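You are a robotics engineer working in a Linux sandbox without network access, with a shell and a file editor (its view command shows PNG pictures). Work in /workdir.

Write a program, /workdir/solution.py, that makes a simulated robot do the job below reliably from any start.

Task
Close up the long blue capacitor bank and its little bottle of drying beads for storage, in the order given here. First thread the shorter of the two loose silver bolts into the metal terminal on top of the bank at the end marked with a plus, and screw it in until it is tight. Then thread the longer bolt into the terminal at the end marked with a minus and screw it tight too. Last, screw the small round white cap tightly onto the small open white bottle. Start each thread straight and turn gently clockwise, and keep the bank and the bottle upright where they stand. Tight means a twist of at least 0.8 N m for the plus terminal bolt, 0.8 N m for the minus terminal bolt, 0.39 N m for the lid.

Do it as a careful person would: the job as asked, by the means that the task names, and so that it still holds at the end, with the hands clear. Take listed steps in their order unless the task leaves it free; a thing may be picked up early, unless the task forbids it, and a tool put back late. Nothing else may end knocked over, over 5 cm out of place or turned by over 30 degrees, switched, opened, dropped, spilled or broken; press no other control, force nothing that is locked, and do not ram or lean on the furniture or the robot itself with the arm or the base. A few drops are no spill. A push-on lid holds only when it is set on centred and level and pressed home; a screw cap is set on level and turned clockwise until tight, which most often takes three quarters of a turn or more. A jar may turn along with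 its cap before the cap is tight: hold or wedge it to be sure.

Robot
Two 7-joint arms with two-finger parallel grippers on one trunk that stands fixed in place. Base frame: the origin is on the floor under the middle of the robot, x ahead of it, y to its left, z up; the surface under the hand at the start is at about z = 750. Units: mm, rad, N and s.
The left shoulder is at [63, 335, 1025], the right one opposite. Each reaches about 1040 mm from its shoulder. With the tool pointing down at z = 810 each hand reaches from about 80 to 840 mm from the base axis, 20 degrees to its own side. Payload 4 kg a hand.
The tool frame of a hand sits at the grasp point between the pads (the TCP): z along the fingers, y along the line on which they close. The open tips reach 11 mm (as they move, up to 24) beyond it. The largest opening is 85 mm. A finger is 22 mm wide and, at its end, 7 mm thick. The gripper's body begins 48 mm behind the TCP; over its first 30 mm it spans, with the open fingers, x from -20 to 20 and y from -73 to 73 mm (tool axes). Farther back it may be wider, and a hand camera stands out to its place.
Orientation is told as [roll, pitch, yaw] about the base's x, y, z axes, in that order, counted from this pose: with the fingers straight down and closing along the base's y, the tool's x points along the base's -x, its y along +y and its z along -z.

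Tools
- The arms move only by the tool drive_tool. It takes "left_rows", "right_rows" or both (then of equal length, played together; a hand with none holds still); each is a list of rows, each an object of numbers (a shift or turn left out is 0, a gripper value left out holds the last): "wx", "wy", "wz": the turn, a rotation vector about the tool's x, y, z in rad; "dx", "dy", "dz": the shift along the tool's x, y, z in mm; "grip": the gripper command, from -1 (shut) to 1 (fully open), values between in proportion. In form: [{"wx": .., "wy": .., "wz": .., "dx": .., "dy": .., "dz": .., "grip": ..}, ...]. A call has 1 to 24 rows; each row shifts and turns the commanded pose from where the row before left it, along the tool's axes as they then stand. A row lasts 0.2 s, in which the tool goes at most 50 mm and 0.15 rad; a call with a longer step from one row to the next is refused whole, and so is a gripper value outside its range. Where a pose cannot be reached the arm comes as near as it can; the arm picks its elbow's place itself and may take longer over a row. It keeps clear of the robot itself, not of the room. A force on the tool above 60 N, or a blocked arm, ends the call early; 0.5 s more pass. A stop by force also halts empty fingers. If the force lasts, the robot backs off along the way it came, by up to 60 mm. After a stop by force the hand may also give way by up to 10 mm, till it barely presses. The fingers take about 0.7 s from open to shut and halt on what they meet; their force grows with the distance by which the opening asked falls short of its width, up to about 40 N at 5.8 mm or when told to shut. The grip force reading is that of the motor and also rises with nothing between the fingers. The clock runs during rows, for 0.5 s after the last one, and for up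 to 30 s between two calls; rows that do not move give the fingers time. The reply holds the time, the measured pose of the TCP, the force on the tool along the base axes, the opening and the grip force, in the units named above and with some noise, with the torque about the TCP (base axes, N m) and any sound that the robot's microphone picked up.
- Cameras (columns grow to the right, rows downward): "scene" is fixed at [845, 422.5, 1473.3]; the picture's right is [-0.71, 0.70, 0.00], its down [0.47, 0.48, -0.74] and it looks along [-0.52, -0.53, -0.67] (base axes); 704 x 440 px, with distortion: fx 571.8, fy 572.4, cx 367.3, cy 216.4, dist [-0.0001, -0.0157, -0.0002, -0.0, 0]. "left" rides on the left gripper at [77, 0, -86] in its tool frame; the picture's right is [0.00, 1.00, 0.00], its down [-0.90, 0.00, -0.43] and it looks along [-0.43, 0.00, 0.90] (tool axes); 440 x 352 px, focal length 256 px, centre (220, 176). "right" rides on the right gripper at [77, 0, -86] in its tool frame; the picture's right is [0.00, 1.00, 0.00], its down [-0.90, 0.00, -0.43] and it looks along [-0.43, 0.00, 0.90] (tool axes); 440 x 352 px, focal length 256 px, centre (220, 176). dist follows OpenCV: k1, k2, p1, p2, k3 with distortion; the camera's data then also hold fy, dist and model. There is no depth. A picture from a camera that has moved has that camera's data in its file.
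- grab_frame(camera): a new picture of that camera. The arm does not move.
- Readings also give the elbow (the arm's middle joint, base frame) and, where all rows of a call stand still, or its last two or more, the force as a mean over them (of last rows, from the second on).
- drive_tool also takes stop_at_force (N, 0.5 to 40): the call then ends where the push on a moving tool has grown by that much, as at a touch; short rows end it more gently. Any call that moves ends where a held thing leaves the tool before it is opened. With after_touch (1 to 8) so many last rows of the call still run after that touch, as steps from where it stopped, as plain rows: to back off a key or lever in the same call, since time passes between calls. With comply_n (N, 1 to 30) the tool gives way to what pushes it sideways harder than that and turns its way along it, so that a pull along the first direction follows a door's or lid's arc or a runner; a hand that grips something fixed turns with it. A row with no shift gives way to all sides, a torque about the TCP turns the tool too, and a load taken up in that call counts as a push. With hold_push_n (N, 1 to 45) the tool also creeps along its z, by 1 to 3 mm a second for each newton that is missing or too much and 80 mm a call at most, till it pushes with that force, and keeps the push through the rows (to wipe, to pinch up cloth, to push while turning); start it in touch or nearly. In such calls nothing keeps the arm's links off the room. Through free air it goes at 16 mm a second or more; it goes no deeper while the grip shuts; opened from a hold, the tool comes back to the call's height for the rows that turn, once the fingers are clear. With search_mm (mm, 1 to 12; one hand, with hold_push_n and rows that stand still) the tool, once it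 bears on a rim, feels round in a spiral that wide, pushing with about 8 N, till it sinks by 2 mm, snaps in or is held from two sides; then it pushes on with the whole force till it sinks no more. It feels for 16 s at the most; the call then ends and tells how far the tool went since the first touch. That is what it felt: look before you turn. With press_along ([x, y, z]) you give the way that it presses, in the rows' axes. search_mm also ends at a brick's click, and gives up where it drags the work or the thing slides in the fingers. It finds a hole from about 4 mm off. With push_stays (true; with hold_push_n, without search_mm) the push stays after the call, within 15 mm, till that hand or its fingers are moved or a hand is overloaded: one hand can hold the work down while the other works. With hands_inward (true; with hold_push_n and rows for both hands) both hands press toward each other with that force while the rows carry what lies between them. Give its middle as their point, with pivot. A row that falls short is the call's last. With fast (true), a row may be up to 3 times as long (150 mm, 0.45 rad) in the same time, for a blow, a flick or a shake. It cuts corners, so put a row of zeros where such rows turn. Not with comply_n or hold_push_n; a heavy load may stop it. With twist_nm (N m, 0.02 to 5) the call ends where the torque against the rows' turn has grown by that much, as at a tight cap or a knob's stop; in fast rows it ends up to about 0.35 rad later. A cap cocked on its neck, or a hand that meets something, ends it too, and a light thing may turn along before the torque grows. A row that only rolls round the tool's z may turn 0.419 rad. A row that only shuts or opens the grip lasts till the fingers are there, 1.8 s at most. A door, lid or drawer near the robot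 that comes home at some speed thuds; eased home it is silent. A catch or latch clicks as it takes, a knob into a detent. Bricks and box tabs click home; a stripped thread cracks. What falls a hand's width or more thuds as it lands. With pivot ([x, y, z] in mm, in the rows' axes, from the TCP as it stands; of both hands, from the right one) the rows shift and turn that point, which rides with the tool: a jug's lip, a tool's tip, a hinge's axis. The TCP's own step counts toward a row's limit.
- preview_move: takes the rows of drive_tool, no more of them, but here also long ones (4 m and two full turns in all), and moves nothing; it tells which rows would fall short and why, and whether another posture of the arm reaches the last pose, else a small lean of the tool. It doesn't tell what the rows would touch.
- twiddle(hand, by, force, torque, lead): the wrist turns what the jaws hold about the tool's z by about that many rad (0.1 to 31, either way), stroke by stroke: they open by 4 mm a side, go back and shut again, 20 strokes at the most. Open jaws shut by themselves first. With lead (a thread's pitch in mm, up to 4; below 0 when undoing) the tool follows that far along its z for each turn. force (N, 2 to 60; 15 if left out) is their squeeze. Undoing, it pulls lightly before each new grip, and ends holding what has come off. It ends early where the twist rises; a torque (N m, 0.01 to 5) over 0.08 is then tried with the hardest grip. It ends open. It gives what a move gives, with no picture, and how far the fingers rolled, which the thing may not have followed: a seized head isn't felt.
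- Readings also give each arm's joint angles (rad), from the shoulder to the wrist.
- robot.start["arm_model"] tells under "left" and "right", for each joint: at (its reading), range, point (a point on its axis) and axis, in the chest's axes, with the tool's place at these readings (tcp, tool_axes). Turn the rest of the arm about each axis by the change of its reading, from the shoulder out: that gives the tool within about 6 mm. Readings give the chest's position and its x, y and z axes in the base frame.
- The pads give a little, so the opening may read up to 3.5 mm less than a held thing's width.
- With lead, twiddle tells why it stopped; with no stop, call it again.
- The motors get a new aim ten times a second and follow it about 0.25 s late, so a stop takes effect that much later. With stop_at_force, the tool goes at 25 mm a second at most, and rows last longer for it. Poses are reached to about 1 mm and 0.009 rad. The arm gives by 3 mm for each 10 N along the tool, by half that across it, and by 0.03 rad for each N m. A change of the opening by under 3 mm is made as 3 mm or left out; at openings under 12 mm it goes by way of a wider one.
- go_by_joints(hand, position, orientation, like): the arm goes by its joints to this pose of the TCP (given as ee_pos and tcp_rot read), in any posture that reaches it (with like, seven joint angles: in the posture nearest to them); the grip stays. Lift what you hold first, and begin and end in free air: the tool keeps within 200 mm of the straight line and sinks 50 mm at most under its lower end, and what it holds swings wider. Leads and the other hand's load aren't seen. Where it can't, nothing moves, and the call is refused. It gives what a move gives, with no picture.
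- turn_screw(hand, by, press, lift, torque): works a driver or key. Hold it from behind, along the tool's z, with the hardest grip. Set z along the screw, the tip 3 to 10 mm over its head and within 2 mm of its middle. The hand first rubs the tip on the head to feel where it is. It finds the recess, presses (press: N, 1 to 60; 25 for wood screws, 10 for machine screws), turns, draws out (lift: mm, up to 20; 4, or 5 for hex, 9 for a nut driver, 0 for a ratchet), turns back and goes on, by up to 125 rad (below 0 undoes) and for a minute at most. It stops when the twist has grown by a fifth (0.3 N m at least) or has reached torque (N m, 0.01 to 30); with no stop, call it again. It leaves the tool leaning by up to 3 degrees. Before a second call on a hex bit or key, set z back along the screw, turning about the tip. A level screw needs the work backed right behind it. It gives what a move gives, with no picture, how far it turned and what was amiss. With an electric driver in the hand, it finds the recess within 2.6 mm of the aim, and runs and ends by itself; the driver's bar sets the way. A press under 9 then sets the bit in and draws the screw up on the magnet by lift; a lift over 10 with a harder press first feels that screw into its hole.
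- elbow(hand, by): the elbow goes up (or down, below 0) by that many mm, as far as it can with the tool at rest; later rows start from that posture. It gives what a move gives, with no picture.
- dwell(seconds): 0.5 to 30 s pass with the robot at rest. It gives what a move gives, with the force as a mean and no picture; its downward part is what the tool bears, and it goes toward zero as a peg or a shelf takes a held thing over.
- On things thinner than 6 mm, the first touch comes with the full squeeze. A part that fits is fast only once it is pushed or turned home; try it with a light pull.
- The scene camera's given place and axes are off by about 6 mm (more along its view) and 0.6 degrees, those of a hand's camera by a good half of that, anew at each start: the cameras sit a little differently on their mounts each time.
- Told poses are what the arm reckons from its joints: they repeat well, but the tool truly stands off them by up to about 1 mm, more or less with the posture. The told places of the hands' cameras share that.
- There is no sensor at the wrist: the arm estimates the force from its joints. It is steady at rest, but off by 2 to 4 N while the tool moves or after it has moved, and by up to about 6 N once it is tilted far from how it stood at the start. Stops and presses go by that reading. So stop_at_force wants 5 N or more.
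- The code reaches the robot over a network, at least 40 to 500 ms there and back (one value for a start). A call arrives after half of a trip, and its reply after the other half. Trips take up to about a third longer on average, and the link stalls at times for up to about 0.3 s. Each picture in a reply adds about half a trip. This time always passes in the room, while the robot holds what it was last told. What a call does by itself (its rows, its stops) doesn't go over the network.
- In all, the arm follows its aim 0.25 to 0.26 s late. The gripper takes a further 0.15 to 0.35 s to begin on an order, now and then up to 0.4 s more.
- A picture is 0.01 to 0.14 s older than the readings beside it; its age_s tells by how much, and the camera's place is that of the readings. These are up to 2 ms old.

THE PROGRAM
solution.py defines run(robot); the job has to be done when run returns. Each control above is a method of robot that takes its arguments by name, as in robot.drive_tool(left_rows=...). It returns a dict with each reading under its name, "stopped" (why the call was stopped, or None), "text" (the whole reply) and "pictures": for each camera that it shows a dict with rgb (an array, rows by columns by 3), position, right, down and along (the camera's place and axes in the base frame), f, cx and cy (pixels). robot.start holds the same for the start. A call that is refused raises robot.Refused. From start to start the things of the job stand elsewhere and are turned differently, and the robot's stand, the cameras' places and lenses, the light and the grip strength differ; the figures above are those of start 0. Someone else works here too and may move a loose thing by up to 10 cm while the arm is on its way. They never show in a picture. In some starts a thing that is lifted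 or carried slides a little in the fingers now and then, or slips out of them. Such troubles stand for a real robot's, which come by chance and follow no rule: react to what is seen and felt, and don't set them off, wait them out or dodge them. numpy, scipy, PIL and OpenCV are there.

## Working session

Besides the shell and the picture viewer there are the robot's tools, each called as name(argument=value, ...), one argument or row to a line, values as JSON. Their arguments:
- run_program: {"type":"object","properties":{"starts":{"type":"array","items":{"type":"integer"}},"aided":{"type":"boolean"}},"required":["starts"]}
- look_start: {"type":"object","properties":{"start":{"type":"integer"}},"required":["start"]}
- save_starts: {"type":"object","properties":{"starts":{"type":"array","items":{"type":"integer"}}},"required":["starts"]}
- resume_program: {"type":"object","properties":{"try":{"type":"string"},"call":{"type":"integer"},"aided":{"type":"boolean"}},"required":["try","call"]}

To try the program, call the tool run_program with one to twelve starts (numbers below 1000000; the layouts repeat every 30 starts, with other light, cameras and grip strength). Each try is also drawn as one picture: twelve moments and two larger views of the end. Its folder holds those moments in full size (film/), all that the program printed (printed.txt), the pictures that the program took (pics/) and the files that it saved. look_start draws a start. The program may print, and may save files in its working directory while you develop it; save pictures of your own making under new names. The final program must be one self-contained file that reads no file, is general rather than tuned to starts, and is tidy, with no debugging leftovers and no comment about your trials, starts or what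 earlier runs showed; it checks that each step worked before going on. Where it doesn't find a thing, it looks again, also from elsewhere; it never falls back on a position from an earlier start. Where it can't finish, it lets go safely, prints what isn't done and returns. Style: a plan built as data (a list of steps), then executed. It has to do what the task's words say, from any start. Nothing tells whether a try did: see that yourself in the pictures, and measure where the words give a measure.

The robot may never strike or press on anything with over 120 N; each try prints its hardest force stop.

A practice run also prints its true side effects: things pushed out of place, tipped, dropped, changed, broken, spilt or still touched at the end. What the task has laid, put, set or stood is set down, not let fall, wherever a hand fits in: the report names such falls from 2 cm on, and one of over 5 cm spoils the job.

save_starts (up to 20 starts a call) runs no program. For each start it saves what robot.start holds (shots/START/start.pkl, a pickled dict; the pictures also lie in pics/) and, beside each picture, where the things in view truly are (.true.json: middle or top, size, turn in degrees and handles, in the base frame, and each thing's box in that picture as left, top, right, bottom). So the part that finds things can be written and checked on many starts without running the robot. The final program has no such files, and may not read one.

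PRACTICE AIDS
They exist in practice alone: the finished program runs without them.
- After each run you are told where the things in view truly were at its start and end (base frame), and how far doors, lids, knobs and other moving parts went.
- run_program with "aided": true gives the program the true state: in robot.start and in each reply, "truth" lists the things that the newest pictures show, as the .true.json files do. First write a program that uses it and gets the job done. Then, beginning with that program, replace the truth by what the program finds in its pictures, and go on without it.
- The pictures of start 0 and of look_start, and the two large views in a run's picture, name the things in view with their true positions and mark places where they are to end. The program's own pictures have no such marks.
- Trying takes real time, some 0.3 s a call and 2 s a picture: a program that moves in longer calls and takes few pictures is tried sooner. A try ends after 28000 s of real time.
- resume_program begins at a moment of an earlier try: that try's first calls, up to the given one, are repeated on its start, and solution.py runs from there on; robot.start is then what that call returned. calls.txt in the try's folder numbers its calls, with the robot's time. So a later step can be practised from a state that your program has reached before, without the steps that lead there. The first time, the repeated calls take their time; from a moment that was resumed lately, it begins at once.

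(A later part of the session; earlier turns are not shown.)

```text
truly, parts that move: plus terminal nut turns from 0 (shut) to 7862 (open) degrees: 90 at the start, 90 to 90 on the way, 90 at the end; plus terminal washer slides from 0 (shut) to 27 (open) mm: -0.2 at the start, -0.2 to -0.2 on the way, -0.2 at the end; minus terminal nut turns from 0 (shut) to 12470 (open) degrees: 90 at the start, 90 to 90 on the way, 90 at the end; minus terminal washer slides from 0 (shut) to 43 (open) mm: -0.2 at the start, -0.2 to -0.2 on the way, -0.2 at the end; disc case lid turns from 0 (shut) to 175 (open) degrees: -0 at the start, -0 to -0 on the way, -0 at the end; black probe-end clip lever turns from 0 (shut) to 38 (open) degrees: 3.1 at the start, 3.1 to 3.1 on the way, 3.1 at the end; red probe-end clip lever turns from 0 (shut) to 38 (open) degrees: 3.4 at the start, 3.4 to 3.4 on the way, 3.4 at the end; multimeter range dial turns from 0 (shut) to 180 (open) degrees: 54 at the start, 54 to 54 on the way, 54 at the end
]), (0.18, [610.0, -140.0, 896.0])]}
STEP 394.8 find the bottle
  bottle 0.63487667 [371.68, 249.24, 814.0] 0.37759158
STEP 421.6 find the bolts
  bolts [(0.41, [380.0, -20.0, 750.0], 'long bolt'), (0.24, [730.0, 118.0, 750.0], 'short bolt'), (0.16, [382.0, -16.0, 750.0], 'long bolt'), (0.13, [711.0, 154.0, 750.0], 'long bolt')]
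STEP 421.6 note what else is on the table
  clutter 71 {'cap': [370.3, 118.8, 762.0], 'plus': [645.4, 16.7, 893.0], 'minus': [531.2, -286.9, 893.0], 'bottle': [371.7, 249.2, 814.0], 'long bolt': [380.0, -19.9, 759.3]}
STEP 421.6 tighten the short bolt
  stance 1.0 right 6.0 [-90.0, 26.36, 90.0] [1.04, 0.49, 0.06, 2.1, -1.05, -1.05, 0.47]
  sight washer [647.54, 19.05, 894.3] off [2.11, 2.31, 0.0] 0.0 0.18
Could not tighten the short bolt: the washer is not where it was.
STEP 467.0 look over the table
STEP 490.1 find the cap
  cap [(0.78, [370.0, 119.0, 762.0]), (0.22, [561.0, -87.0, 762.0]), (0.18, [766.0, -168.0, 762.0])]
STEP 490.1 find the bank
  bank {'terminal': [(0.75, [531.0, -287.0, 893.0]), (0.25, [647.0, 23.0, 893.0]), (0.23, [568.0, -251.0, 893.0]), (0.23, [648.0, 9.0, 893.0])], 'washer': [(0.45, [644.0, 19.0, 896.0]), (0.36, [534.0, -289.0, 896.0]), (0.17, [578.0, -252.0, 896.0]), (0.17, [563.0, -110.0, 896.0])]}
STEP 490.1 find the bottle
  bottle 0.5576614 [371.88, 248.21, 814.0] 0.36943007
STEP 517.1 find the bolts
  bolts [(0.41, [378.0, -21.0, 750.0], 'long bolt'), (0.36, [715.0, 166.0, 750.0], 'long bolt'), (0.29, [728.0, 116.0, 750.0], 'long bolt'), (0.12, [357.0, 615.0, 750.0], 'long bolt')]
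STEP 517.1 note what else is on the table
  clutter 115 {'cap': [370.1, 119.0, 762.0], 'plus': [644.3, 19.3, 893.0], 'minus': [531.4, -287.3, 893.0], 'bottle': [371.9, 248.2, 814.0], 'long bolt': [378.1, -20.8, 759.3]}
STEP 517.1 tighten the short bolt
  stance 1.0 right 6.0 [-90.0, 26.36, 90.0] [1.06, 0.49, 0.07, 2.09, -1.06, -1.05, 0.47]
  sight washer [643.92, 18.0, 894.3] off [-0.42, -1.27, 0.0] 0.0 0.19
Could not tighten the short bolt: the washer is not where it was.
Not done: look over the table.
Not done: find the cap.
Not done: find the bank.
Not done: find the bottle.
Not done: find the bolts.
Not done: note what else is on the table.
Not done: tighten the short bolt.
Not done: pick up the long bolt.
Not done: thread the long bolt into the minus terminal.
Not done: screw the long bolt in.
Not done: tighten the long bolt.
Not done: pick up the cap.
Not done: set the cap on the bottle.
Not done: screw the cap tight.

start 97: the program ran to its end; ended at 345 s after 148 calls; force stops 0; side effects: none; picture: runs/035_start97/film.png
truly, at the start (base frame, mm): supercapacitor bank middle [513.0, -166.0, 821.0], turned -176.0 degrees; silica gel bottle middle [303.0, 324.0, 782.0], turned 157.0 degrees; minus terminal bolt middle [380.0, -70.0, 784.0], turned 90.0 degrees; plus terminal bolt middle [380.0, -230.0, 776.0], turned 90.0 degrees; plus terminal nut middle [380.0, -230.0, 765.0], turned to 90.0 degrees (shut 0.0, open 7862.0); minus terminal nut middle [380.0, -70.0, 765.0], turned to 90.0 degrees (shut 0.0, open 12470.0); plus terminal washer middle [380.0, -230.0, 758.0], slid to -0.2 (shut 0.0, open 27.0); minus terminal washer middle [380.0, -70.0, 758.0], slid to -0.2 (shut 0.0, open 43.0); lid middle [370.0, 70.0, 756.0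], turned 90.0 degrees; insulating tape middle [620.0, 100.0, 759.0], turned 90.0 degrees
truly, at the end (base frame, mm): supercapacitor bank middle [513.0, -166.0, 821.0], turned -176.0 degrees; silica gel bottle middle [303.0, 324.0, 782.0], turned 157.0 degrees; black box lid middle [626.0, -634.0, 813.0], turned 105.0 degrees; pen pot middle [595.0, 520.0, 799.0], turned 90.0 degrees; disc case lid middle [628.0, -640.0, 760.0], turned to -0.0 degrees (shut 0.0, open 175.0); clear disc case middle [628.0, -640.0, 754.0], turned 105.0 degrees; black test probe middle [728.0, -443.0, 756.0], turned 57.0 degrees; yellow duster middle [752.0, 487.0, 751.0], its own corners [[855.0, 387.0, 751.0], [854.0, 584.0, 751.0], [656.0, 584.0, 751.0], [657.0, 387.0, 752.0]], 100% lying open; steel parts dish middle [650.0, 295.0, 771.0], turned 90.0 degrees
truly, parts that move: plus terminal nut turns from 0 (shut) to 7862 (open) degrees: 90 at the start, 90 to 90 on the way, 90 at the end; minus terminal nut turns from 0 (shut) to 12470 (open) degrees: 90 at the start, 90 to 90 on the way, 90 at the end; plus terminal washer slides from 0 (shut) to 27 (open) mm: -0.2 at the start, -0.2 to -0.2 on the way, -0.2 at the end; minus terminal washer slides from 0 (shut) to 43 (open) mm: -0.2 at the start, -0.2 to -0.2 on the way, -0.2 at the end; disc case lid turns from 0 (shut) to 175 (open) degrees: -0 at the start, -0 to -0 on the way, -0 at the end; multimeter range dial turns from 0 (shut) to 180 (open) degrees: 54 at the start, 54 to 54 on the way, 54 at the end; red probe-end clip lever turns from 0 (shut) to 38 (open) degrees: 3.4 at the start, 3.4 to 3.4 on the way, 3.4 at the end; minus spring washer slides from 0 (shut) to 44 (open) mm: 0.3 at the start, 0.3 to 0.3 on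 the way, 0.3 at the end
16.7 find the bottle
  bottle 0.4126653 [301.15, 324.79, 814.0] 0.48436692
STEP 241.9 find the bolts
  bolts [(0.32, [380.0, -70.0, 750.0], 'long bolt'), (0.3, [378.0, -229.0, 750.0], 'short bolt'), (0.22, [728.0, 65.0, 750.0], 'short bolt'), (0.17, [580.0, 464.0, 750.0], 'long bolt')]
STEP 241.9 note what else is on the table
  clutter 46 {'cap': [370.6, 70.9, 762.0], 'plus': [671.8, -156.6, 893.0], 'minus': [346.0, -176.2, 893.0], 'bottle': [301.1, 324.8, 814.0], 'short bolt': [378.4, -228.5, 759.3], 'long bolt': [379.7, -69.7, 759.3]}
STEP 241.9 pick up the short bolt
  stroke right 90.0 690.07
  pick short bolt right 88.54 room 3.21
  sight short bolt [375.33, -232.45, 759.3] off [-3.08, -3.92, 0.0] 0.0 0.04
Could not pick up the short bolt: the short bolt is not where it was.
STEP 269.4 look over the table
STEP 293.3 find the cap
  cap [(0.7, [370.0, 71.0, 762.0]), (0.2, [348.0, 324.0, 762.0]), (0.19, [632.0, 400.0, 762.0])]
STEP 293.3 find the bank
  bank {'terminal': [(0.64, [347.0, -176.0, 893.0]), (0.39, [672.0, -156.0, 893.0]), (0.18, [578.0, -132.0, 893.0]), (0.16, [510.0, -140.0, 893.0])]}
STEP 293.3 find the bottle
  bottle 0.33458638 [301.7, 323.84, 814.0] 0.42840895
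STEP 317.9 find the bolts
  bolts [(0.45, [380.0, -69.0, 750.0], 'long bolt'), (0.31, [379.0, -231.0, 750.0], 'short bolt'), (0.14, [728.0, 54.0, 750.0], 'long bolt'), (0.14, [717.0, 118.0, 750.0], 'short bolt')]
STEP 317.9 note what else is on the table
  clutter 67 {'cap': [370.3, 71.4, 762.0], 'plus': [671.9, -155.8, 893.0], 'minus': [346.5, -176.1, 893.0], 'bottle': [301.7, 323.8, 814.0], 'short bolt': [379.3, -230.8, 759.3], 'long bolt': [380.3, -69.0, 759.3]}
STEP 317.9 pick up the short bolt
  stroke right 90.0 690.38
  pick short bolt right 88.12 room 5.68
  sight short bolt [388.95, -226.61, 759.3] off [9.7, 4.23, 0.0] 0.0 0.04
Could not pick up the short bolt: the short bolt is not where it was.
Not done: look over the table.
Not done: find the cap.
Not done: find the bank.
Not done: find the bottle.
Not done: find the bolts.
Not done: note what else is on the table.
Not done: pick up the short bolt.
Not done: thread the short bolt into the plus terminal.
Not done: screw the short bolt in.
Not done: tighten the short bolt.
Not done: pick up the long bolt.
Not done: thread the long bolt into the minus terminal.
Not done: screw the long bolt in.
Not done: tighten the long bolt.
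Not done: pick up the cap.
Not done: set the cap on the bottle.
Not done: screw the cap tight.

start 98: the program ran to its end; ended at 1040 s after 527 calls; force stops 0; side effects: none; picture: runs/035_start98/film.png
truly, at the start (base frame, mm): supercapacitor bank middle [613.0, -96.0, 821.0], turned -76.0 degrees; silica gel bottle middle [513.0, 392.0, 782.0], turned 4.0 degrees; minus terminal bolt middle [430.0, -20.0, 784.0], turned 90.0 degrees; plus terminal bolt middle [430.0, -180.0, 776.0], turned 90.0 degrees; plus terminal nut middle [430.0, -180.0, 765.0], turned to 90.0 degrees (shut 0.0, open 7862.0); plus terminal washer middle [430.0, -180.0, 758.0], slid to -0.2 (shut 0.0, open 27.0); minus terminal nut middle [430.0, -20.0, 765.0], turned to 90.0 degrees (shut 0.0, open 12470.0); minus terminal washer middle [430.0, -20.0, 758.0], slid to -0.2 (shut 0.0, open 43.0); lid middle [420.0, 120.0, 756.0], turned 90.0 degrees
truly, at the end (base frame, mm): supercapacitor bank middle [614.0, -95.0, 821.0], turned -77.0 degrees; silica gel bottle middle [513.0, 391.0, 782.0], turned 3.0 degrees; black box lid middle [676.0, -584.0, 813.0], turned 105.0 degrees; lid middle [513.0, 391.0, 811.0], turned -38.0 degrees; pen pot middle [645.0, 570.0, 799.0], turned 90.0 degrees; black storage box middle [676.0, -584.0, 789.0], turned 105.0 degrees; disc case lid middle [678.0, -590.0, 760.0], turned to -0.0 degrees (shut 0.0, open 175.0); clear disc case middle [678.0, -590.0, 754.0], turned 105.0 degrees; minus terminal bolt middle [651.0, -258.0, 919.0], turned 136.0 degrees; minus terminal nut middle [651.0, -258.0, 900.0], turned to 90.0 degrees (shut 0.0, open 12470.0); minus terminal washer middle [651.0, -258.0, 894.0], slid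 to -0.0 (shut 0.0, open 43.0); steel parts dish middle [700.0, 345.0, 771.0], turned 90.0 degrees; yellow duster middle [802.0, 537.0, 751.0], its own corners [[905.0, 437.0, 751.0], [904.0, 634.0, 751.0], [705.0, 634.0, 751.0], [707.0, 437.0, 752.0]], 100% lying open
truly, parts that move: plus terminal nut turns from 0 (shut) to 7862 (open) degrees: 90 at the start, 90 to 90 on the way, 90 at the end; plus terminal washer slides from 0 (shut) to 27 (open) mm: -0.2 at the start, -0.2 to 0 on the way, -0.2 at the end; minus terminal nut turns from 0 (shut) to 12470 (open) degrees: 90 at the start, 90 to 90 on the way, 90 at the end; minus terminal washer slides from 0 (shut) to 43 (open) mm: -0.2 at the start, -0.2 to -0 on the way, -0 at the end; disc case lid turns from 0 (shut) to 175 (open) degrees: -0 at the start, -0 to -0 on the way, -0 at the end; black probe-end clip lever turns from 0 (shut) to 38 (open) degrees: 3.1 at the start, 3.1 to 3.1 on the way, 3.1 at the end; multimeter range dial turns from 0 (shut) to 180 (open) degrees: 54 at the start, 54 to 54 on the way, 54 at the end; minus spring washer slides from 0 (shut) to 44 (open) mm: 0.3 at the start, 0.3 to 0.3 on the way, 0.3 at the end
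0.52] [26.8, 27.6] [17.68, 17.3] yaw [nan, -1.0, 0.0, nan, 0.0]
   TW 1.72 [1.21, 0.51] [26.4, 28.1] [20.02, 19.82] yaw [nan, -1.0, 0.0, nan, 0.0]
   TW 1.85 [1.4, 0.45] [26.8, 27.6] [21.91, 22.23] yaw [nan, -1.0, 0.0, nan, 0.0]
   TW 1.41 [1.04, 0.37] [27.6, 27.6] [24.88, 24.24] yaw [nan, -1.0, 0.0, nan, 0.0]
   TW1 [0.41, 0.19] [nan, -1.0, 0.0, nan, 0.0]
STEP 907.1 pick up the cap
  sight bottle [513.79, 391.8, 814.0] off [0.19, -0.27, 0.0] -1.28 0.86
  sight bottle [513.54, 391.43, 814.0] off [-0.07, -0.64, 0.0] 1.9 0.75
  pick cap left -30.87 room 82.84
  sight cap [420.32, 119.6, 762.0] off [0.28, -0.3, 0.0] 0.0 0.96
  sight cap [420.17, 119.32, 762.0] off [-0.15, -0.28, 0.0] 0.0 0.7
  gripped [420.4, 119.5, 776.3] yaw [0.0, -0.11, 148.8] F [-1.0, -2.6, -2.1] T [0.22, -0.11, -0.07] 30.4  []
STEP 932.1 set the cap on the bottle
  stance 0.4 right 66.0 [45.0, 90.0, 90.0] [0.93, 0.66, 0.06, 1.73, 0.43, -0.69, -0.33]
  sight bottle [512.92, 392.28, 814.0] off [-0.75, 0.66, 0.0] 2.89 0.91
  side grip [508.8, 381.3, 791.7] yaw [0.11, 79.98, -113.85] F [-0.4, -2.9, 0.4] T [0.23, 0.06, 0.37] 37.6  []
  sight bottle [514.41, 391.42, 814.0] off [0.74, -0.19, 0.0] -0.48 0.78
  bottle turned -0.79
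      truth silica gel bottle [514.0, 392.0, 782.0] 4.0 0 None
      truth lid [514.0, 391.0, 914.0] -128.0 0 None
  sight cap [514.89, 390.09, 920.4] off [0.4, -0.93, 0.0] 0.0 0.87
  touch [513.4, 392.6, 834.8] yaw [-0.11, 0.0, -68.81] F [0.2, -1.6, 1.9] T [0.19, -0.02, 0.03] 30.4 stopped in row 13 (l []
  cap top 820.5
STEP 974.1 screw the cap tight
  cap 90 tw 0.06 0.48 [514.7, 391.9, 834.0] yaw [0.0, 0.11, -158.94] F [-0.7, -2.0, 7.4] T [0.2, 0.18, 0.06] 30.4  []
  cap 180 tw -0.06 0.58 [513.7, 391.4, 833.0] yaw [0.11, -0.11, -159.11] F [-3.2, -1.9, 6.2] T [0.27, 0.07, -0.06] 30.4  []
  cap 253 tw -0.23 0.84 [514.3, 390.5, 832.4] yaw [-0.17, 0.0, -142.04] F [-2.1, -1.2, -0.6] T [-0.06, -0.07, -0.23] 30.4 stopped in row 15 (l []
   CT0 -0.23 0.49 [-140.0, nan, -77.0, -21.0, 7.0]
   CT 0.21 0.3 -0.04 37.2 [0.0, nan, 0.0, -2.0, -1.0]
   CT 0.32 0.43 -0.09 37.2 [0.0, nan, 0.0, -4.0, -1.0]
   CT 0.43 0.56 -0.16 37.2 [0.0, nan, 0.0, -6.0, -1.0]
   CT 0.41 0.5 -0.23 37.2 [0.0, nan, 0.0, -9.0, -1.0]
   CT 0.42 0.5 -0.27 37.2 [0.0, nan, 0.0, -11.0, -1.0]
   CT 0.47 0.57 -0.26 37.2 [0.0, nan, 0.0, -13.0, -1.0]
   CT 0.47 0.57 -0.28 37.2 [0.0, nan, 0.0, -15.0, -1.0]
   CT 0.64 0.73 -0.46 37.2 [0.0, nan, 0.0, -17.0, -2.0]
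   CT 0.64 0.78 -0.35 37.6 [0.0, nan, 0.0, -20.0, -5.0]

start 99: the program ran to its end; ended at 1053 s after 511 calls; force stops 0; side effects: none; picture: runs/035_start99/film.png
truly, at the start (base frame, mm): supercapacitor bank middle [515.0, -127.0, 821.0], turned 93.0 degrees; silica gel bottle middle [489.0, 160.0, 782.0], turned -80.0 degrees; plus terminal bolt middle [330.0, -180.0, 776.0], turned 90.0 degrees; plus terminal nut middle [330.0, -180.0, 765.0], turned to 90.0 degrees (shut 0.0, open 7862.0); plus terminal washer middle [330.0, -180.0, 758.0], slid to -0.2 (shut 0.0, open 27.0); minus terminal bolt middle [330.0, -20.0, 784.0], turned 90.0 degrees; lid middle [320.0, 120.0, 756.0], turned 90.0 degrees; minus terminal nut middle [330.0, -20.0, 765.0], turned to 90.0 degrees (shut 0.0, open 12470.0); minus terminal washer middle [330.0, -20.0, 758.0], slid to -0.2 (shut 0.0, open 43.0); insulating tape middle [570.0, 150.0, 759.0], turned 90.0 degrees
truly, at the end (base frame, mm): supercapacitor bank middle [514.0, -126.0, 821.0], turned 92.0 degrees; silica gel bottle middle [488.0, 162.0, 782.0], turned -70.0 degrees; black box lid middle [576.0, -584.0, 813.0], turned 105.0 degrees; black storage box middle [576.0, -584.0, 789.0], turned 105.0 degrees; disc case lid middle [578.0, -590.0, 760.0], turned to -0.0 degrees (shut 0.0, open 175.0); clear disc case middle [578.0, -590.0, 754.0], turned 105.0 degrees; plus terminal bolt middle [520.0, -285.0, 911.0], turned 152.0 degrees; plus terminal nut middle [520.0, -285.0, 900.0], turned to 90.0 degrees (shut 0.0, open 7862.0); plus terminal washer middle [520.0, -285.0, 894.0], slid to -0.1 (shut 0.0, open 27.0); red test probe middle [723.0, -452.0, 758.0], turned 89.0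 degrees; black test probe middle [678.0, -393.0, 756.0], turned 57.0 degrees; black probe lead middle [722.0, -443.0, 754.0]; red probe-end clip lever middle [725.0, -383.0, 764.0], turned to 3.4 degrees (shut 0.0, open 38.0)
truly, parts that move: plus terminal nut turns from 0 (shut) to 7862 (open) degrees: 90 at the start, 90 to 90 on the way, 90 at the end; plus terminal washer slides from 0 (shut) to 27 (open) mm: -0.2 at the start, -0.2 to 0 on the way, -0.1 at the end; minus terminal nut turns from 0 (shut) to 12470 (open) degrees: 90 at the start, 90 to 90 on the way, 90 at the end; minus terminal washer slides from 0 (shut) to 43 (open) mm: -0.2 at the start, -0.2 to 0 on the way, -0.1 at the end; disc case lid turns from 0 (shut) to 175 (open) degrees: -0 at the start, -0 to -0 on the way, -0 at the end; power strip switch turns from -11 (shut) to 11 (open) degrees: -11 at the start, -11 to -11 on the way, -11 at the end; red probe-end clip lever turns from 0 (shut) to 38 (open) degrees: 3.4 at the start, 3.4 to 3.4 on the way, 3.4 at the end; black probe-end clip lever turns from 0 (shut) to 38 (open) degrees: 3.1 at the start, 3.1 to 3.1 on the way, 3.1 at the end
, -1.0, -1.0, 0.0, 0.0]
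   TW 0.99 [0.62, 0.37] [26.6, 28.1] [17.7, 17.43] yaw [0.0, -1.0, -1.0, 0.0, 0.0]
   TW 0.86 [0.52, 0.34] [26.6, 27.8] [19.76, 19.95] yaw [0.0, -1.0, -1.0, 0.0, 0.0]
   TW 0.64 [0.23, 0.4] [27.8, 27.8] [22.45, 22.24] yaw [0.0, -1.0, -1.0, 0.0, 0.0]
   TW 1.09 [0.71, 0.37] [27.8, 27.8] [24.56, 24.13] yaw [0.0, -1.0, -1.0, 0.0, 0.0]
   TW1 [0.2, 0.0] [0.0, -1.0, -1.0, 0.0, 0.0]
STEP 892.2 pick up the cap
  sight bottle [489.24, 161.38, 814.0] off [0.04, -1.92, 0.0] 101.78 0.72
  sight bottle [489.05, 160.72, 814.0] off [-0.15, -2.58, 0.0] 96.49 0.86
  pick cap right 60.23 room 39.19
  sight cap [320.28, 119.76, 762.0] off [0.89, -0.55, 0.0] 0.0 0.89
  sight cap [320.91, 119.54, 762.0] off [0.63, -0.23, 0.0] 0.0 0.82
  gripped [321.0, 119.7, 776.2] yaw [-0.4, 0.11, -119.63] F [-2.1, 1.9, -1.0] T [-0.2, -0.21, -0.03] 30.0  []
STEP 926.0 set the cap on the bottle
  stance 0.14 left 300.0 [85.53, 90.0, 90.0] [-0.81, 0.4, -0.25, 2.32, 1.74, -1.35, -0.45]
  sight bottle [489.32, 161.39, 814.0] off [0.18, 0.34, 0.0] 103.07 0.69
  side grip [483.9, 170.6, 791.9] yaw [1.2, 79.87, 121.01] F [0.2, -0.3, 0.2] T [0.17, 0.08, 0.14] 27.4  []
  sight bottle [487.1, 161.4, 814.0] off [-2.05, 0.35, 0.0] 111.76 0.82
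  bottle turned 12.63
      truth silica gel bottle [488.0, 162.0, 782.0] -69.0 0 None
      truth lid [489.0, 161.0, 916.0] 55.0 0 None
  sight cap [488.9, 160.17, 921.4] off [-0.44, -0.88, 0.0] 0.0 0.9
  touch [487.3, 162.8, 840.2] yaw [-0.11, -0.11, -154.7] F [-0.7, 3.1, 1.0] T [-0.43, 0.0, 0.05] 30.0 stopped in row 10 (r []
  cap top 826.0
STEP 975.7 screw the cap tight
  cap 90 tw -0.05 0.05 [487.6, 161.6, 833.9] yaw [-0.52, -0.17, 115.39] F [-2.3, -0.5, 4.9] T [0.07, -0.05, -0.05] 30.0  []
  cap 180 tw 0.11 0.13 [487.2, 162.3, 832.5] yaw [-0.11, -0.29, 115.62] F [-3.8, -1.6, 6.8] T [0.09, -0.11, 0.11] 30.3  []
  cap 264 tw -0.20 0.41 [487.4, 161.6, 831.2] yaw [-0.4, -0.29, 121.58] F [1.1, 1.6, -0.8] T [-0.18, 0.21, -0.2] 30.0 stopped in row 16 (r []
   CT0 0.08 0.21 [nan, -138.0, 92.0, 150.0, -69.0]
   CT 0.24 0.33 -0.07 27.4 [nan, 0.0, 0.0, -2.0, -1.0]
   CT 0.33 0.43 -0.12 27.4 [nan, 0.0, 0.0, -4.0, -1.0]
   CT 0.38 0.49 -0.17 27.4 [nan, 0.0, 0.0, -6.0, -1.0]
   CT 0.42 0.51 -0.23 27.4 [nan, 0.0, 0.0, -8.0, -1.0]
   CT 0.43 0.51 -0.29 27.4 [nan, 0.0, 0.0, -10.0, -1.0]
   CT 0.48 0.55 -0.34 27.4 [nan, 0.0, 0.0, -12.0, -2.0]
   CT 0.64 0.77 -0.39 27.4 [nan, 0.0, 0.0, -15.0, -2.0]
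   CT 0.68 0.8 -0.43 27.4 [nan, 0.0, 0.0, -17.0, -3.0]

start 100: the program crashed; ended at 1073 s after 505 calls; force stops 0; side effects: none; picture: runs/035_start100/film.png
truly, at the start (base frame, mm): supercapacitor bank middle [579.0, -163.0, 821.0], turned 116.0 degrees; silica gel bottle middle [457.0, 418.0, 782.0], turned 28.0 degrees; plus terminal bolt middle [430.0, -180.0, 776.0], turned 90.0 degrees; lid middle [420.0, 120.0, 756.0], turned 90.0 degrees; plus terminal nut middle [430.0, -180.0, 765.0], turned to 90.0 degrees (shut 0.0, open 7862.0); minus terminal bolt middle [430.0, -20.0, 784.0], turned 90.0 degrees; plus terminal washer middle [430.0, -180.0, 758.0], slid to -0.2 (shut 0.0, open 27.0); minus terminal nut middle [430.0, -20.0, 765.0], turned to 90.0 degrees (shut 0.0, open 12470.0); minus terminal washer middle [430.0, -20.0, 758.0], slid to -0.2 (shut 0.0, open 43.0); insulating tape middle [670.0, 150.0, 759.0], turned 90.0 degrees
truly, at the end (base frame, mm): supercapacitor bank middle [578.0, -163.0, 821.0], turned 115.0 degrees; silica gel bottle middle [457.0, 417.0, 782.0], turned 33.0 degrees; minus terminal bolt middle [507.0, -12.0, 919.0], turned -162.0 degrees; minus terminal nut middle [507.0, -12.0, 900.0], turned to 90.0 degrees (shut 0.0, open 12470.0); minus spring washer middle [507.0, -12.0, 896.0], slid to 0.3 (shut 0.0, open 44.0); minus terminal washer middle [507.0, -12.0, 894.0], slid to -0.1 (shut 0.0, open 43.0); lid middle [457.0, 417.0, 813.0], turned 45.0 degrees; pen pot middle [645.0, 570.0, 799.0], turned 90.0 degrees; plus terminal bolt middle [645.0, -307.0, 911.0], turned -145.0 degrees; plus terminal nut middle [645.0, -307.0, 900.0], turned to 90.0 degrees (shut 0.0, open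 7862.0); plus terminal washer middle [645.0, -307.0, 894.0], slid to -0.1 (shut 0.0, open 27.0); steel parts dish middle [700.0, 345.0, 771.0], turned 90.0 degrees; yellow duster middle [802.0, 537.0, 751.0], its own corners [[905.0, 437.0, 751.0], [904.0, 634.0, 751.0], [705.0, 634.0, 751.0], [707.0, 437.0, 752.0]], 100% lying open
truly, parts that move: plus terminal nut turns from 0 (shut) to 7862 (open) degrees: 90 at the start, 90 to 90 on the way, 90 at the end; plus terminal washer slides from 0 (shut) to 27 (open) mm: -0.2 at the start, -0.2 to -0 on the way, -0.1 at the end; minus terminal nut turns from 0 (shut) to 12470 (open) degrees: 90 at the start, 90 to 90 on the way, 90 at the end; minus terminal washer slides from 0 (shut) to 43 (open) mm: -0.2 at the start, -0.2 to 0 on the way, -0.1 at the end; disc case lid turns from 0 (shut) to 175 (open) degrees: -0 at the start, -0 to -0 on the way, -0 at the end; black probe-end clip lever turns from 0 (shut) to 38 (open) degrees: 3.1 at the start, 3.1 to 3.1 on the way, 3.1 at the end; minus spring washer slides from 0 (shut) to 44 (open) mm: 0.3 at the start, 0.3 to 0.3 on the way, 0.3 at the end; plus spring washer slides from 0 (shut) to 28 (open) mm: 0.3 at the start, 0.3 to 0.3 on the way, 0.3 at the end
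  touch [457.7, 418.1, 839.4] yaw [0.4, -0.11, -69.1] F [-0.8, 0.1, 2.6] T [0.04, -0.28, 0.25] 30.4 stopped in row 8 (le []
  cap top 825.7
STEP 978.0 screw the cap tight
  cap 90 tw 0.05 -0.12 [458.6, 416.8, 833.6] yaw [0.0, -0.29, -159.11] F [-2.5, 1.0, 5.4] T [-0.16, 0.08, 0.05] 30.4  []
  cap 156 tw 0.18 -0.01 [457.2, 417.5, 833.7] yaw [-0.11, 0.17, -134.7] F [-0.3, -0.4, 0.0] T [0.05, -0.34, 0.18] 30.4 stopped in row 13 (l []
   CT0 0.19 -0.19 [nan, -162.0, 115.0, 76.0, 33.0]
   CT 0.17 0.17 -0.16 31.4 [nan, 0.0, 0.0, -2.0, 0.0]
   CT 0.11 0.1 -0.13 31.4 [nan, 0.0, 0.0, -4.0, -1.0]
   CT 0.12 0.1 -0.15 31.4 [nan, 0.0, 0.0, -6.0, 0.0]
   CT 0.12 0.11 -0.14 31.4 [nan, 0.0, 0.0, -8.0, 0.0]
   CT 0.09 0.05 -0.16 31.4 [nan, 0.0, 0.0, -11.0, 0.0]
   CT 0.07 0.03 -0.15 31.4 [nan, 0.0, 0.0, -13.0, 0.0]
   CT 0.04 -0.02 -0.15 31.4 [nan, 0.0, 0.0, -15.0, 0.0]
   CT 0.11 0.08 -0.16 31.4 [nan, 0.0, 0.0, -17.0, 0.0]
   CT 0.1 0.07 -0.16 31.4 [nan, 0.0, 0.0, -20.0, 0.0]
   CT 0.11 0.09 -0.14 31.4 [nan, 0.0, 0.0, -22.0, 0.0]
   CT 0.15 0.15 -0.16 31.4 [nan, 0.0, 0.0, -25.0, 0.0]
   CT 0.14 0.13 -0.17 31.4 [nan, 0.0, 0.0, -27.0, 0.0]
   CT 0.13 0.12 -0.14 31.4 [nan, 0.0, 0.0, -29.0, 0.0]
   CT 0.07 0.02 -0.17 31.4 [nan, 0.0, 0.0, -31.0, 0.0]
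Could not screw the cap tight: the cap does not get tight.
STEP 1047.7 look over the table
STEP 1072.7 find the cap
STEP 1072.7 find the bank
  bank {'washer': [(0.61, [506.0, -13.0, 896.0]), (0.24, [548.0, -36.0, 896.0]), (0.21, [645.0, -306.0, 896.0]), (0.2, [502.0, -55.0, 896.0])]}
STEP 1072.7 find the bottle
STEP 1072.7 find the bolts
  bolts [(0.11, [543.0, -315.0, 750.0], 'short bolt'), (0.1, [19.0, -288.0, 750.0], 'long bolt'), (0.08, [77.0, 389.0, 750.0], 'long bolt'), (0.07, [320.0, 14.0, 750.0], 'long bolt')]
STEP 1072.7 note what else is on the table
  clutter 29 {'plus': [645.5, -305.6, 893.0], 'minus': [505.8, -12.5, 893.0], 'bottle': [456.8, 417.1, 814.0]}
STEP 1072.7 screw the cap tight
Traceback (most recent call last):
  File "solution.py", line 1176, in run
    step.action(job, *step.things)
    ~~~~~~~~~~~^^^^^^^^^^^^^^^^^^^
  File "solution.py", line 1100, in screw_cap
    (stance, _), mouth = self.stance, self.places["bottle"]
    ^^^^^^^^^^^
TypeError: cannot unpack non-iterable NoneType object

start 101: the program crashed; ended at 459 s after 176 calls; force stops 1, the hardest at 68 N; side effects: supercap is still touched; picture: runs/035_start101/film.png
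truly, at the start (base frame, mm): supercapacitor bank middle [606.0, -148.0, 821.0], turned 126.0 degrees; silica gel bottle middle [433.0, 247.0, 782.0], turned -162.0 degrees; plus terminal bolt middle [430.0, -180.0, 776.0], turned 90.0 degrees; minus terminal bolt middle [430.0, -20.0, 784.0], turned 90.0 degrees; plus terminal nut middle [430.0, -180.0, 765.0], turned to 90.0 degrees (shut 0.0, open 7862.0); lid middle [420.0, 120.0, 756.0], turned 90.0 degrees; plus terminal washer middle [430.0, -180.0, 758.0], slid to -0.2 (shut 0.0, open 27.0); minus terminal washer middle [430.0, -20.0, 758.0], slid to -0.2 (shut 0.0, open 43.0)
truly, at the end (base frame, mm): supercapacitor bank middle [613.0, -145.0, 821.0], turned 131.0 degrees; silica gel bottle middle [433.0, 247.0, 782.0], turned -162.0 degrees; plus terminal nut middle [717.0, -265.0, 900.0], turned to 90.0 degrees (shut 0.0, open 7862.0); plus spring washer middle [717.0, -265.0, 896.0], slid to 0.3 (shut 0.0, open 28.0); plus terminal washer middle [717.0, -265.0, 894.0], slid to -0.2 (shut 0.0, open 27.0); plus terminal bolt middle [717.0, -265.0, 911.0], turned 168.0 degrees; multimeter hold button middle [823.0, -257.0, 781.0], slid to -0.0 (shut 0.0, open 2.0); multimeter range dial middle [856.0, -237.0, 784.0], turned to 54.0 degrees (shut 0.0, open 180.0); black probe-end clip lever middle [808.0, -331.0, 761.0], turned to 3.1 degrees (shut 0.0, open 38.0); multimeter middle [839.0, -235.0, 766.0], turned 83.0 degrees; black probe-end clip middle [809.0, -328.0, 755.0], turned -101.0 degrees; red banana plug middle [896.0, -251.0, 783.0], turned 83.0 degrees; black test probe middle [778.0, -393.0, 756.0], turned 57.0 degrees; black banana plug middle [899.0, -232.0, 783.0], turned 83.0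 degrees; red probe-end clip lever middle [824.0, -383.0, 764.0], turned to 3.4 degrees (shut 0.0, open 38.0); red probe-end clip middle [827.0, -380.0, 758.0], turned -95.0 degrees
truly, parts that move: plus terminal nut turns from 0 (shut) to 7862 (open) degrees: 90 at the start, 90 to 90 on the way, 90 at the end; plus terminal washer slides from 0 (shut) to 27 (open) mm: -0.2 at the start, -0.2 to -0.1 on the way, -0.2 at the end; minus terminal washer slides from 0 (shut) to 43 (open) mm: -0.2 at the start, -0.2 to -0.2 on the way, -0.2 at the end; disc case lid turns from 0 (shut) to 175 (open) degrees: -0 at the start, -0 to -0 on the way, -0 at the end; minus terminal nut turns from 0 (shut) to 12470 (open) degrees: 90 at the start, 90 to 90 on the way, 90 at the end; multimeter range dial turns from 0 (shut) to 180 (open) degrees: 54 at the start, 54 to 54 on the way, 54 at the end; minus spring washer slides from 0 (shut) to 44 (open) mm: 0.3 at the start, 0.3 to 0.3 on the way, 0.3 at the end; plus spring washer slides from 0 (shut) to 28 (open) mm: 0.3 at the start, 0.3 to 0.3 on the way, 0.3 at the end
 [699.0, -276.3, 957.5] yaw [0.17, 0.0, -94.71] F [-0.2, 0.7, -0.9] T [-0.06, -0.1, 0.02] 14.8 stopped in row 3 (ri []
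      truth supercapacitor bank [606.0, -148.0, 821.0] 126.0 0 None
      truth plus terminal bolt [699.0, -277.0, 911.0] 163.0 0 None
  sight washer [698.96, -277.16, 894.3] off [-0.1, -0.83, 0.0] 0.0 0.83
STEP 413.1 tighten the short bolt
  stance 0.23 left 6.0 [90.0, 14.32, 90.0] [1.19, 1.17, -0.05, 0.6, 1.49, 1.29, -1.73]
  sight washer [699.88, -276.69, 894.3] off [0.92, 0.47, 0.0] 0.0 0.83
  side touch [684.2, -278.3, 904.5] yaw [0.11, 79.93, -173.89] F [2.2, -0.7, -1.5] T [0.17, -0.17, -0.2] 39.9  []
Could not tighten the short bolt: the right hand was stopped in row 16 (right hand): the arm was blocked (hand on the other arm); the commanded pose is now the measured one.
Traceback (most recent call last):
  File "solution.py", line 1176, in run
    step.action(job, *step.things)
    ~~~~~~~~~~~^^^^^^^^^^^^^^^^^^^
  File "solution.py", line 1020, in tighten_bolt
    self.travel(turner, self.gateway(), above[1])
    ~~~~~~~~~~~^^^^^^^^^^^^^^^^^^^^^^^^^^^^^^^^^^
  File "solution.py", line 712, in travel
    arm.move(at_height(position, height), axes)
    ~~~~~~~~^^^^^^^^^^^^^^^^^^^^^^^^^^^^^^^^^^^
  File "solution.py", line 566, in move
    raise Setback(f"the {self.name} hand was {self.link.readings['stopped']}")
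<run_path>.Setback: the right hand was stopped in row 16 (right hand): the arm was blocked (hand on the other arm); the commanded pose is now the measured one

During handling of the above exception, another exception occurred:

Traceback (most recent call last):
  File "solution.py", line 1181, in run
    lost = job.back_off()
  File "solution.py", line 1136, in back_off
    self.leave_stance()
    ~~~~~~~~~~~~~~~~~^^
  File "solution.py", line 998, in leave_stance
    turner.move(at_height(turner.position, gateway[2]))
    ~~~~~~~~~~~^^^^^^^^^^^^^^^^^^^^^^^^^^^^^^^^^^^^^^^^
  File "solution.py", line 566, in move
    raise Setback(f"the {self.name} hand was {self.link.readings['stopped']}")
<run_path>.Setback: the right hand was stopped in row 2 (right hand): the force on the tool passed its limit at 68 N (the readings are from after the stop) (hand on the other arm); the commanded pose is now the measured one
```

```bash
cd /workdir/runs; for s in 90 91 92 93 94 95 96 97 98 99 100 101; do echo "== $s"; grep -n -B1 "^Could not" 035_start$s/printed.txt | grep -v "^--" | cut -c1-220 | head -6; done
```

```text
== 90
35-  gripped [380.2, -130.2, 821.6] yaw [-0.06, 0.29, -147.19] F [0.5, 1.8, 2.0] T [-0.26, 0.12, -0.04] 13.2  []
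36:Could not pick up the short bolt: the right hand was stopped in row 4 (right hand): the held thing left the tool; the commanded pose is now the measured one.
56-  sight terminal [607.85, -204.01, 893.0] off [-0.46, -0.04, 0.0] 0.0 0.97
57:Could not thread the short bolt into the plus terminal: the right hand was stopped in row 13 (right hand): the held thing left the tool; the commanded pose is now the measured one.
66-  bolts [(0.41, [380.0, 29.0, 750.0], 'long bolt'), (0.21, [381.0, 33.0, 750.0], 'long bolt'), (0.16, [528.0, -523.0, 750.0], 'short bolt'), (0.11, [711.0, 202.0, 750.0], 'long bolt')]
67:Could not find the bolts: the short bolt is not to be seen.
== 91
38-  sight terminal [464.84, -210.99, 893.0] off [-0.97, 1.32, 0.0] 0.0 0.93
39:Could not thread the short bolt into the plus terminal: the right hand was stopped in row 17 (right hand): the held thing left the tool; the commanded pose is now the measured one.
48-  bolts [(0.45, [380.0, 29.0, 750.0], 'long bolt'), (0.1, [498.0, 118.0, 750.0], 'short bolt'), (0.1, [527.0, -524.0, 750.0], 'short bolt'), (0.08, [326.0, 211.0, 750.0], 'short bolt')]
49:Could not find the bolts: the short bolt is not to be seen.
58-  bolts [(0.39, [380.0, 31.0, 750.0], 'long bolt'), (0.18, [726.0, 150.0, 750.0], 'long bolt'), (0.18, [713.0, 201.0, 750.0], 'short bolt'), (0.16, [499.0, 125.0, 750.0], 'short bolt')]
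59:Could not find the bolts: the short bolt is not to be seen.
== 92
== 93
95-  sight long bolt [430.14, -19.54, 759.3] off [-0.66, 0.35, 0.0] 0.0 0.56
96:Could not pick up the long bolt: the fingers missed the long bolt.
105-  bolts [(0.14, [455.0, -3.0, 750.0], 'short bolt'), (0.11, [523.0, -136.0, 750.0], 'short bolt'), (0.08, [670.0, 368.0, 750.0], 'long bolt'), (0.08, [530.0, -289.0, 750.0], 'long bolt')]
106:Could not find the bolts: the long bolt is not to be seen.
115-  bolts [(0.17, [636.0, -202.0, 750.0], 'long bolt'), (0.13, [456.0, -2.0, 750.0], 'short bolt'), (0.1, [547.0, 493.0, 750.0], 'long bolt'), (0.1, [715.0, 354.0, 750.0], 'long bolt')]
116:Could not find the bolts: the long bolt is not to be seen.
== 94
27-  bottle 0.096587226 [916.62, -66.16, 814.0] 0.0
28:Could not find the bottle: the bottle is not to be seen.
37-  bottle 0.05117425 [547.82, 27.21, 814.0] 0.0
38:Could not find the bottle: the bottle is not to be seen.
47-  bottle 0.11 [718.32, -200.54, 814.0] 0.0
48:Could not find the bottle: the bottle is not to be seen.
== 95
27-  bottle 0.17282219 [806.25, 320.22, 814.0] 0.0
28:Could not find the bottle: the bottle is not to be seen.
37-  bottle 0.10207906 [632.96, 88.79, 814.0] 0.0
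38:Could not find the bottle: the bottle is not to be seen.
47-  bottle 0.09084791 [631.28, 79.43, 814.0] 0.0
48:Could not find the bottle: the bottle is not to be seen.
== 96
44-STEP 219.0 screw the short bolt in
45:Could not screw the short bolt in: the fingers missed the bolt's head.
67-  sight washer [647.48, 18.96, 894.3] off [3.92, 0.9, 0.0] 0.0 0.21
68:Could not tighten the short bolt: the washer is not where it was.
82-  sight washer [647.54, 19.05, 894.3] off [2.11, 2.31, 0.0] 0.0 0.18
83:Could not tighten the short bolt: the washer is not where it was.
== 97
33-  sight short bolt [381.42, -239.55, 759.3] off [1.37, -8.62, 0.0] 0.0 0.1
34:Could not pick up the short bolt: the short bolt is not where it was.
49-  sight short bolt [375.33, -232.45, 759.3] off [-3.08, -3.92, 0.0] 0.0 0.04
50:Could not pick up the short bolt: the short bolt is not where it was.
65-  sight short bolt [388.95, -226.61, 759.3] off [9.7, 4.23, 0.0] 0.0 0.04
66:Could not pick up the short bolt: the short bolt is not where it was.
== 98
120-  sight washer [654.8, -258.92, 894.3] off [-0.33, -0.56, 0.0] 0.0 0.82
121:Could not tighten the long bolt: the left hand met nothing on its way down.
== 99
== 100
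179-   CT 0.07 0.02 -0.17 31.4 [nan, 0.0, 0.0, -31.0, 0.0]
180:Could not screw the cap tight: the cap does not get tight.
== 101
64-  side touch [684.2, -278.3, 904.5] yaw [0.11, 79.93, -173.89] F [2.2, -0.7, -1.5] T [0.17, -0.17, -0.2] 39.9  []
65:Could not tighten the short bolt: the right hand was stopped in row 16 (right hand): the arm was blocked (hand on the other arm); the commanded pose is now the measured one.
```

```bash
cd /workdir/runs; for s in 90 91; do echo "== $s"; sed -n '/pick up the short bolt/,/Could not/p' 035_start$s/printed.txt | head -22 | cut -c1-200; done
```

```text
== 90
STEP 170.6 pick up the short bolt
  stroke right 90.0 619.75
  pick short bolt right 32.98 room 110.36
  sight short bolt [379.34, -129.93, 759.3] off [-0.03, -0.68, 0.0] 0.0 0.6
  sight short bolt [379.58, -130.29, 759.3] off [0.24, -0.36, 0.0] 0.0 0.65
  gripped [380.2, -130.2, 821.6] yaw [-0.06, 0.29, -147.19] F [0.5, 1.8, 2.0] T [-0.26, 0.12, -0.04] 13.2  []
Could not pick up the short bolt: the right hand was stopped in row 4 (right hand): the held thing left the tool; the commanded pose is now the measured one.
STEP 279.3 pick up the short bolt
  stroke right 90.0 619.7
  pick short bolt right 32.97 room 112.62
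  sight short bolt [379.44, -130.84, 759.3] off [1.73, -0.41, 0.0] 0.0 0.61
  sight short bolt [378.98, -131.57, 759.3] off [-0.46, -0.73, 0.0] 0.0 0.52
  gripped [379.1, -131.7, 822.0] yaw [-0.4, 0.0, -146.68] F [0.2, 2.7, 3.7] T [-0.5, -0.26, -0.08] 12.7  []
STEP 311.0 thread the short bolt into the plus terminal
  sight short bolt [598.5, -160.63, 915.9] off [0.54, 0.35, 0.0] 0.0 0.85
  sight terminal [607.85, -204.01, 893.0] off [-0.46, -0.04, 0.0] 0.0 0.97
Could not thread the short bolt into the plus terminal: the right hand was stopped in row 13 (right hand): the held thing left the tool; the commanded pose is now the measured one.
Not done: pick up the short bolt.
Not done: thread the short bolt into the plus terminal.
Not done: screw the short bolt in.
Not done: tighten the short bolt.
Not done: pick up the long bolt.
== 91
STEP 189.9 pick up the short bolt
  stroke right 90.0 497.81
  pick short bolt right 32.7 room 7.53
  sight short bolt [379.68, -130.59, 759.3] off [-0.32, 0.14, 0.0] 0.0 0.76
  sight short bolt [379.18, -130.92, 759.3] off [-0.5, -0.33, 0.0] 0.0 0.77
  gripped [379.0, -130.8, 821.4] yaw [-0.17, -0.17, -147.59] F [-0.8, 0.8, 1.0] T [0.06, -0.15, -0.07] 13.3  []
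STEP 239.6 thread the short bolt into the plus terminal
  sight short bolt [453.85, -169.56, 916.5] off [1.27, -0.49, 0.0] 0.0 0.8
  sight terminal [464.84, -210.99, 893.0] off [-0.97, 1.32, 0.0] 0.0 0.93
Could not thread the short bolt into the plus terminal: the right hand was stopped in row 17 (right hand): the held thing left the tool; the commanded pose is now the measured one.
STEP 471.8 pick up the short bolt
  stroke left 90.0 720.3
  pick short bolt left -50.95 room 17.71
  sight short bolt [719.62, 196.79, 759.3] off [7.15, -6.2, 0.0] 0.0 0.19
Could not pick up the short bolt: the short bolt is not where it was.
Not done: pick up the short bolt.
Not done: thread the short bolt into the plus terminal.
Not done: screw the short bolt in.
Not done: tighten the short bolt.
Not done: pick up the long bolt.
Not done: thread the long bolt into the minus terminal.
Not done: screw the long bolt in.
```

```bash
cd /workdir/runs; for s in 90 91; do echo "== $s"; grep -n -B9 -A2 "held thing left" 035_start$s/trace.txt | sed -E 's/ el \[[^]]*\]//; s/\] \[-?[0-9]+\.[0-9], [^]]*\] F/] F/' | cut -c1-200; done; grep -h "gripped\|sight short\|sight long" 035_start{92,93,96,98,99,100,101}/printed.txt | cut -c1-150 | grep gripped
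```

```text
== 90
44-203.2 drive r 3 [480.3, -585.3, 1060.2] [0, 0, 149] F [1.0, 0.3, 0.4] 30.0  
45-206.8 drive r 14 [379.2, -129.4, 894.5] [0, 0, -147] F [1.2, 1.5, 1.8] 30.0  
46-207.9 drive r 2 [379.0, -129.5, 866.4] [0, 0, -147] F [0.3, 2.2, 2.0] 30.0  
47-209.3 drive r 2 [380.0, -130.2, 839.0] [0, 0, -147] F [-0.7, 2.5, 3.1] 30.0  
48-210.5 drive r 2 [379.4, -129.0, 839.2] [0, 0, -147] F [-0.5, 2.2, 2.6] 30.0  
49-211.6 drive r 2 [379.0, -130.0, 840.1] [0, 1, -147] F [0.1, 3.0, 2.1] 30.0  
50-212.7 drive r 2 [379.0, -130.4, 838.8] [0, 0, -147] F [-0.2, 0.9, 3.1] 30.0  
51-214.7 drive r 5 [380.0, -130.4, 821.4] [0, 0, -147] F [0.6, 1.7, 1.8] 30.0  
52-216.9 drive r 3 [380.2, -130.2, 821.6] [0, 0, -147] F [0.5, 1.8, 2.0] 13.2  
53:218.2 drive r 4 [379.9, -130.5, 846.2] [0, 0, -147] F [1.0, 1.3, 0.6] 0.0 stopped in row 4 (right hand): the held thing left the tool; the commanded pose is now the 
54-219.5 drive l 3 [480.4, 585.5, 1060.3] [0, 0, -150] F [0.3, 0.1, 0.4] 85.3  
55-221.4 drive r 3 [380.0, -130.5, 846.2] [0, 0, -147] F [1.1, 1.3, 0.5] 26.0  
--
81-302.2 drive r 2 [379.2, -130.2, 839.4] [0, 0, -147] F [0.0, 1.2, 2.7] 30.8  
82-304.2 drive r 5 [378.7, -132.0, 820.8] [0, 0, -147] F [0.3, 2.5, 3.6] 30.8  
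83-305.3 drive r 2 [379.5, -131.2, 821.2] [0, 0, -147] F [1.1, 3.0, 2.5] 30.8  
84-306.4 drive r 2 [379.5, -131.2, 821.2] [0, 0, -147] F [1.2, 3.0, 2.6] 30.8  
85-307.5 drive r 2 [379.0, -131.9, 822.0] [0, 0, -147] F [0.5, 2.4, 2.6] 30.8  
86-309.4 drive r 3 [379.1, -131.7, 822.0] [0, 0, -147] F [0.2, 2.7, 3.7] 12.7  
87-311.0 drive r 4 [378.2, -131.2, 846.4] [-1, 0, -147] F [1.1, 1.2, -0.3] 12.7  
88-312.7 drive r 5 [377.7, -131.4, 977.0] [-1, 0, -147] F [-0.6, 0.9, -0.7] 12.7  
89-316.4 drive r 15 [597.9, -160.7, 978.6] [0, 0, 104] F [-0.7, 2.7, 1.0] 12.7  
90:319.9 drive r 24 [609.3, -208.5, 978.3] [0, 0, -159] F [-0.5, 0.9, 1.6] 0.0 stopped in row 13 (right hand): the held thing left the tool; the commanded pose is now th 
91-321.3 drive l 3 [480.4, 585.5, 1060.4] [0, 0, -149] F [-0.5, 0.3, 0.0] 85.3  
92-323.2 drive r 3 [609.2, -208.7, 978.3] [0, 0, -159] F [-0.2, 0.7, 1.6] 26.0  
== 91
46-229.3 drive r 3 [380.6, -131.6, 866.5] [0, 0, -147] F [-0.2, 0.6, 1.3] 30.4  
47-231.4 drive r 2 [379.3, -130.5, 839.1] [0, 0, -147] F [-0.2, 2.0, 2.1] 30.4  
48-234.1 drive r 5 [379.9, -130.9, 820.9] [0, 0, -147] F [-1.3, 0.5, 0.2] 30.4  
49-235.5 drive r 2 [378.7, -130.8, 821.3] [0, 0, -147] F [-0.3, 1.1, 0.5] 30.4  
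50-237.8 drive r 3 [379.0, -130.8, 821.4] [0, 0, -148] F [-0.8, 0.8, 1.0] 13.3  
51-239.6 drive r 4 [378.9, -130.5, 846.9] [0, 0, -148] F [-0.4, 1.9, -1.8] 13.3  
52-241.6 drive r 5 [378.2, -130.2, 976.7] [0, 0, -148] F [-0.3, 1.2, 0.5] 13.3  
53-245.6 drive r 15 [453.8, -169.5, 976.9] [0, 0, 107] F [-0.6, 1.2, 0.3] 13.3  
54-247.0 drive r 2 [452.6, -168.9, 978.6] [0, 0, 107] F [-0.3, 1.3, -0.9] 13.3  
55:251.9 drive r 24 [470.9, -230.6, 978.9] [0, 0, -124] F [-1.1, 1.2, -0.2] 0.0 stopped in row 17 (right hand): the held thing left the tool; the commanded pose is now th 
56-253.4 drive l 3 [479.9, 574.0, 1060.2] [0, 0, -149] F [-0.2, -0.2, -1.1] 85.2  
57-255.4 drive r 3 [470.9, -230.6, 978.9] [0, 0, -124] F [-0.8, 1.6, 0.0] 26.0  
  gripped [430.3, -129.9, 821.2] yaw [0.29, 0.0, 8.48] F [-1.3, -1.2, 0.9] T [0.14, -0.14, 0.28] 14.7  []
  gripped [428.8, 30.1, 837.1] yaw [0.11, -0.11, -135.39] F [0.8, 0.4, 0.7] T [-0.11, 0.1, -0.14] 13.1  []
  gripped [419.6, 169.6, 775.9] yaw [0.23, 0.17, 155.1] F [1.1, 0.5, 2.0] T [-0.03, 0.32, 0.23] 30.4  []
  gripped [429.2, -179.9, 821.3] yaw [0.29, -0.23, -156.99] F [2.9, -1.1, -0.5] T [0.07, 0.4, -0.06] 14.8  []
  gripped [380.5, -178.5, 822.0] yaw [-0.11, -0.34, 121.7] F [-1.0, 1.2, 0.3] T [-0.32, -0.07, 0.11] 14.8  []
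  gripped [429.3, -180.4, 821.5] yaw [0.11, 0.0, 125.82] F [-0.4, -1.5, 0.5] T [0.25, 0.05, -0.02] 14.8  []
  gripped [431.0, -19.9, 836.8] yaw [-0.17, 0.11, -139.69] F [0.1, -2.5, 1.6] T [0.36, 0.02, -0.03] 14.4  []
  gripped [420.4, 119.5, 776.3] yaw [0.0, -0.11, 148.8] F [-1.0, -2.6, -2.1] T [0.22, -0.11, -0.07] 30.4  []
  gripped [328.7, -181.1, 821.3] yaw [0.29, 0.0, -150.63] F [-0.6, 1.4, 1.7] T [-0.09, 0.14, 0.05] 13.3  []
  gripped [330.2, -20.3, 837.6] yaw [-0.17, 0.11, 127.6] F [-1.0, -0.8, 1.4] T [0.17, -0.16, -0.03] 13.3  []
  gripped [321.0, 119.7, 776.2] yaw [-0.4, 0.11, -119.63] F [-2.1, 1.9, -1.0] T [-0.2, -0.21, -0.03] 30.0  []
  gripped [429.7, -179.8, 821.4] yaw [0.0, 0.0, 172.57] F [1.0, -0.2, 0.0] T [0.02, 0.04, -0.11] 13.1  []
  gripped [429.4, -20.8, 837.4] yaw [0.06, 0.11, -149.6] F [-0.3, 0.1, 0.0] T [-0.06, -0.16, 0.0] 14.7  []
  gripped [420.2, 119.4, 775.7] yaw [0.23, 0.11, 149.08] F [1.3, 0.7, 1.3] T [-0.17, -0.04, 0.07] 30.4  []
  gripped [429.4, -180.2, 821.8] yaw [0.17, -0.23, -157.11] F [1.4, 0.4, 0.6] T [-0.04, 0.18, 0.24] 14.8  []
```

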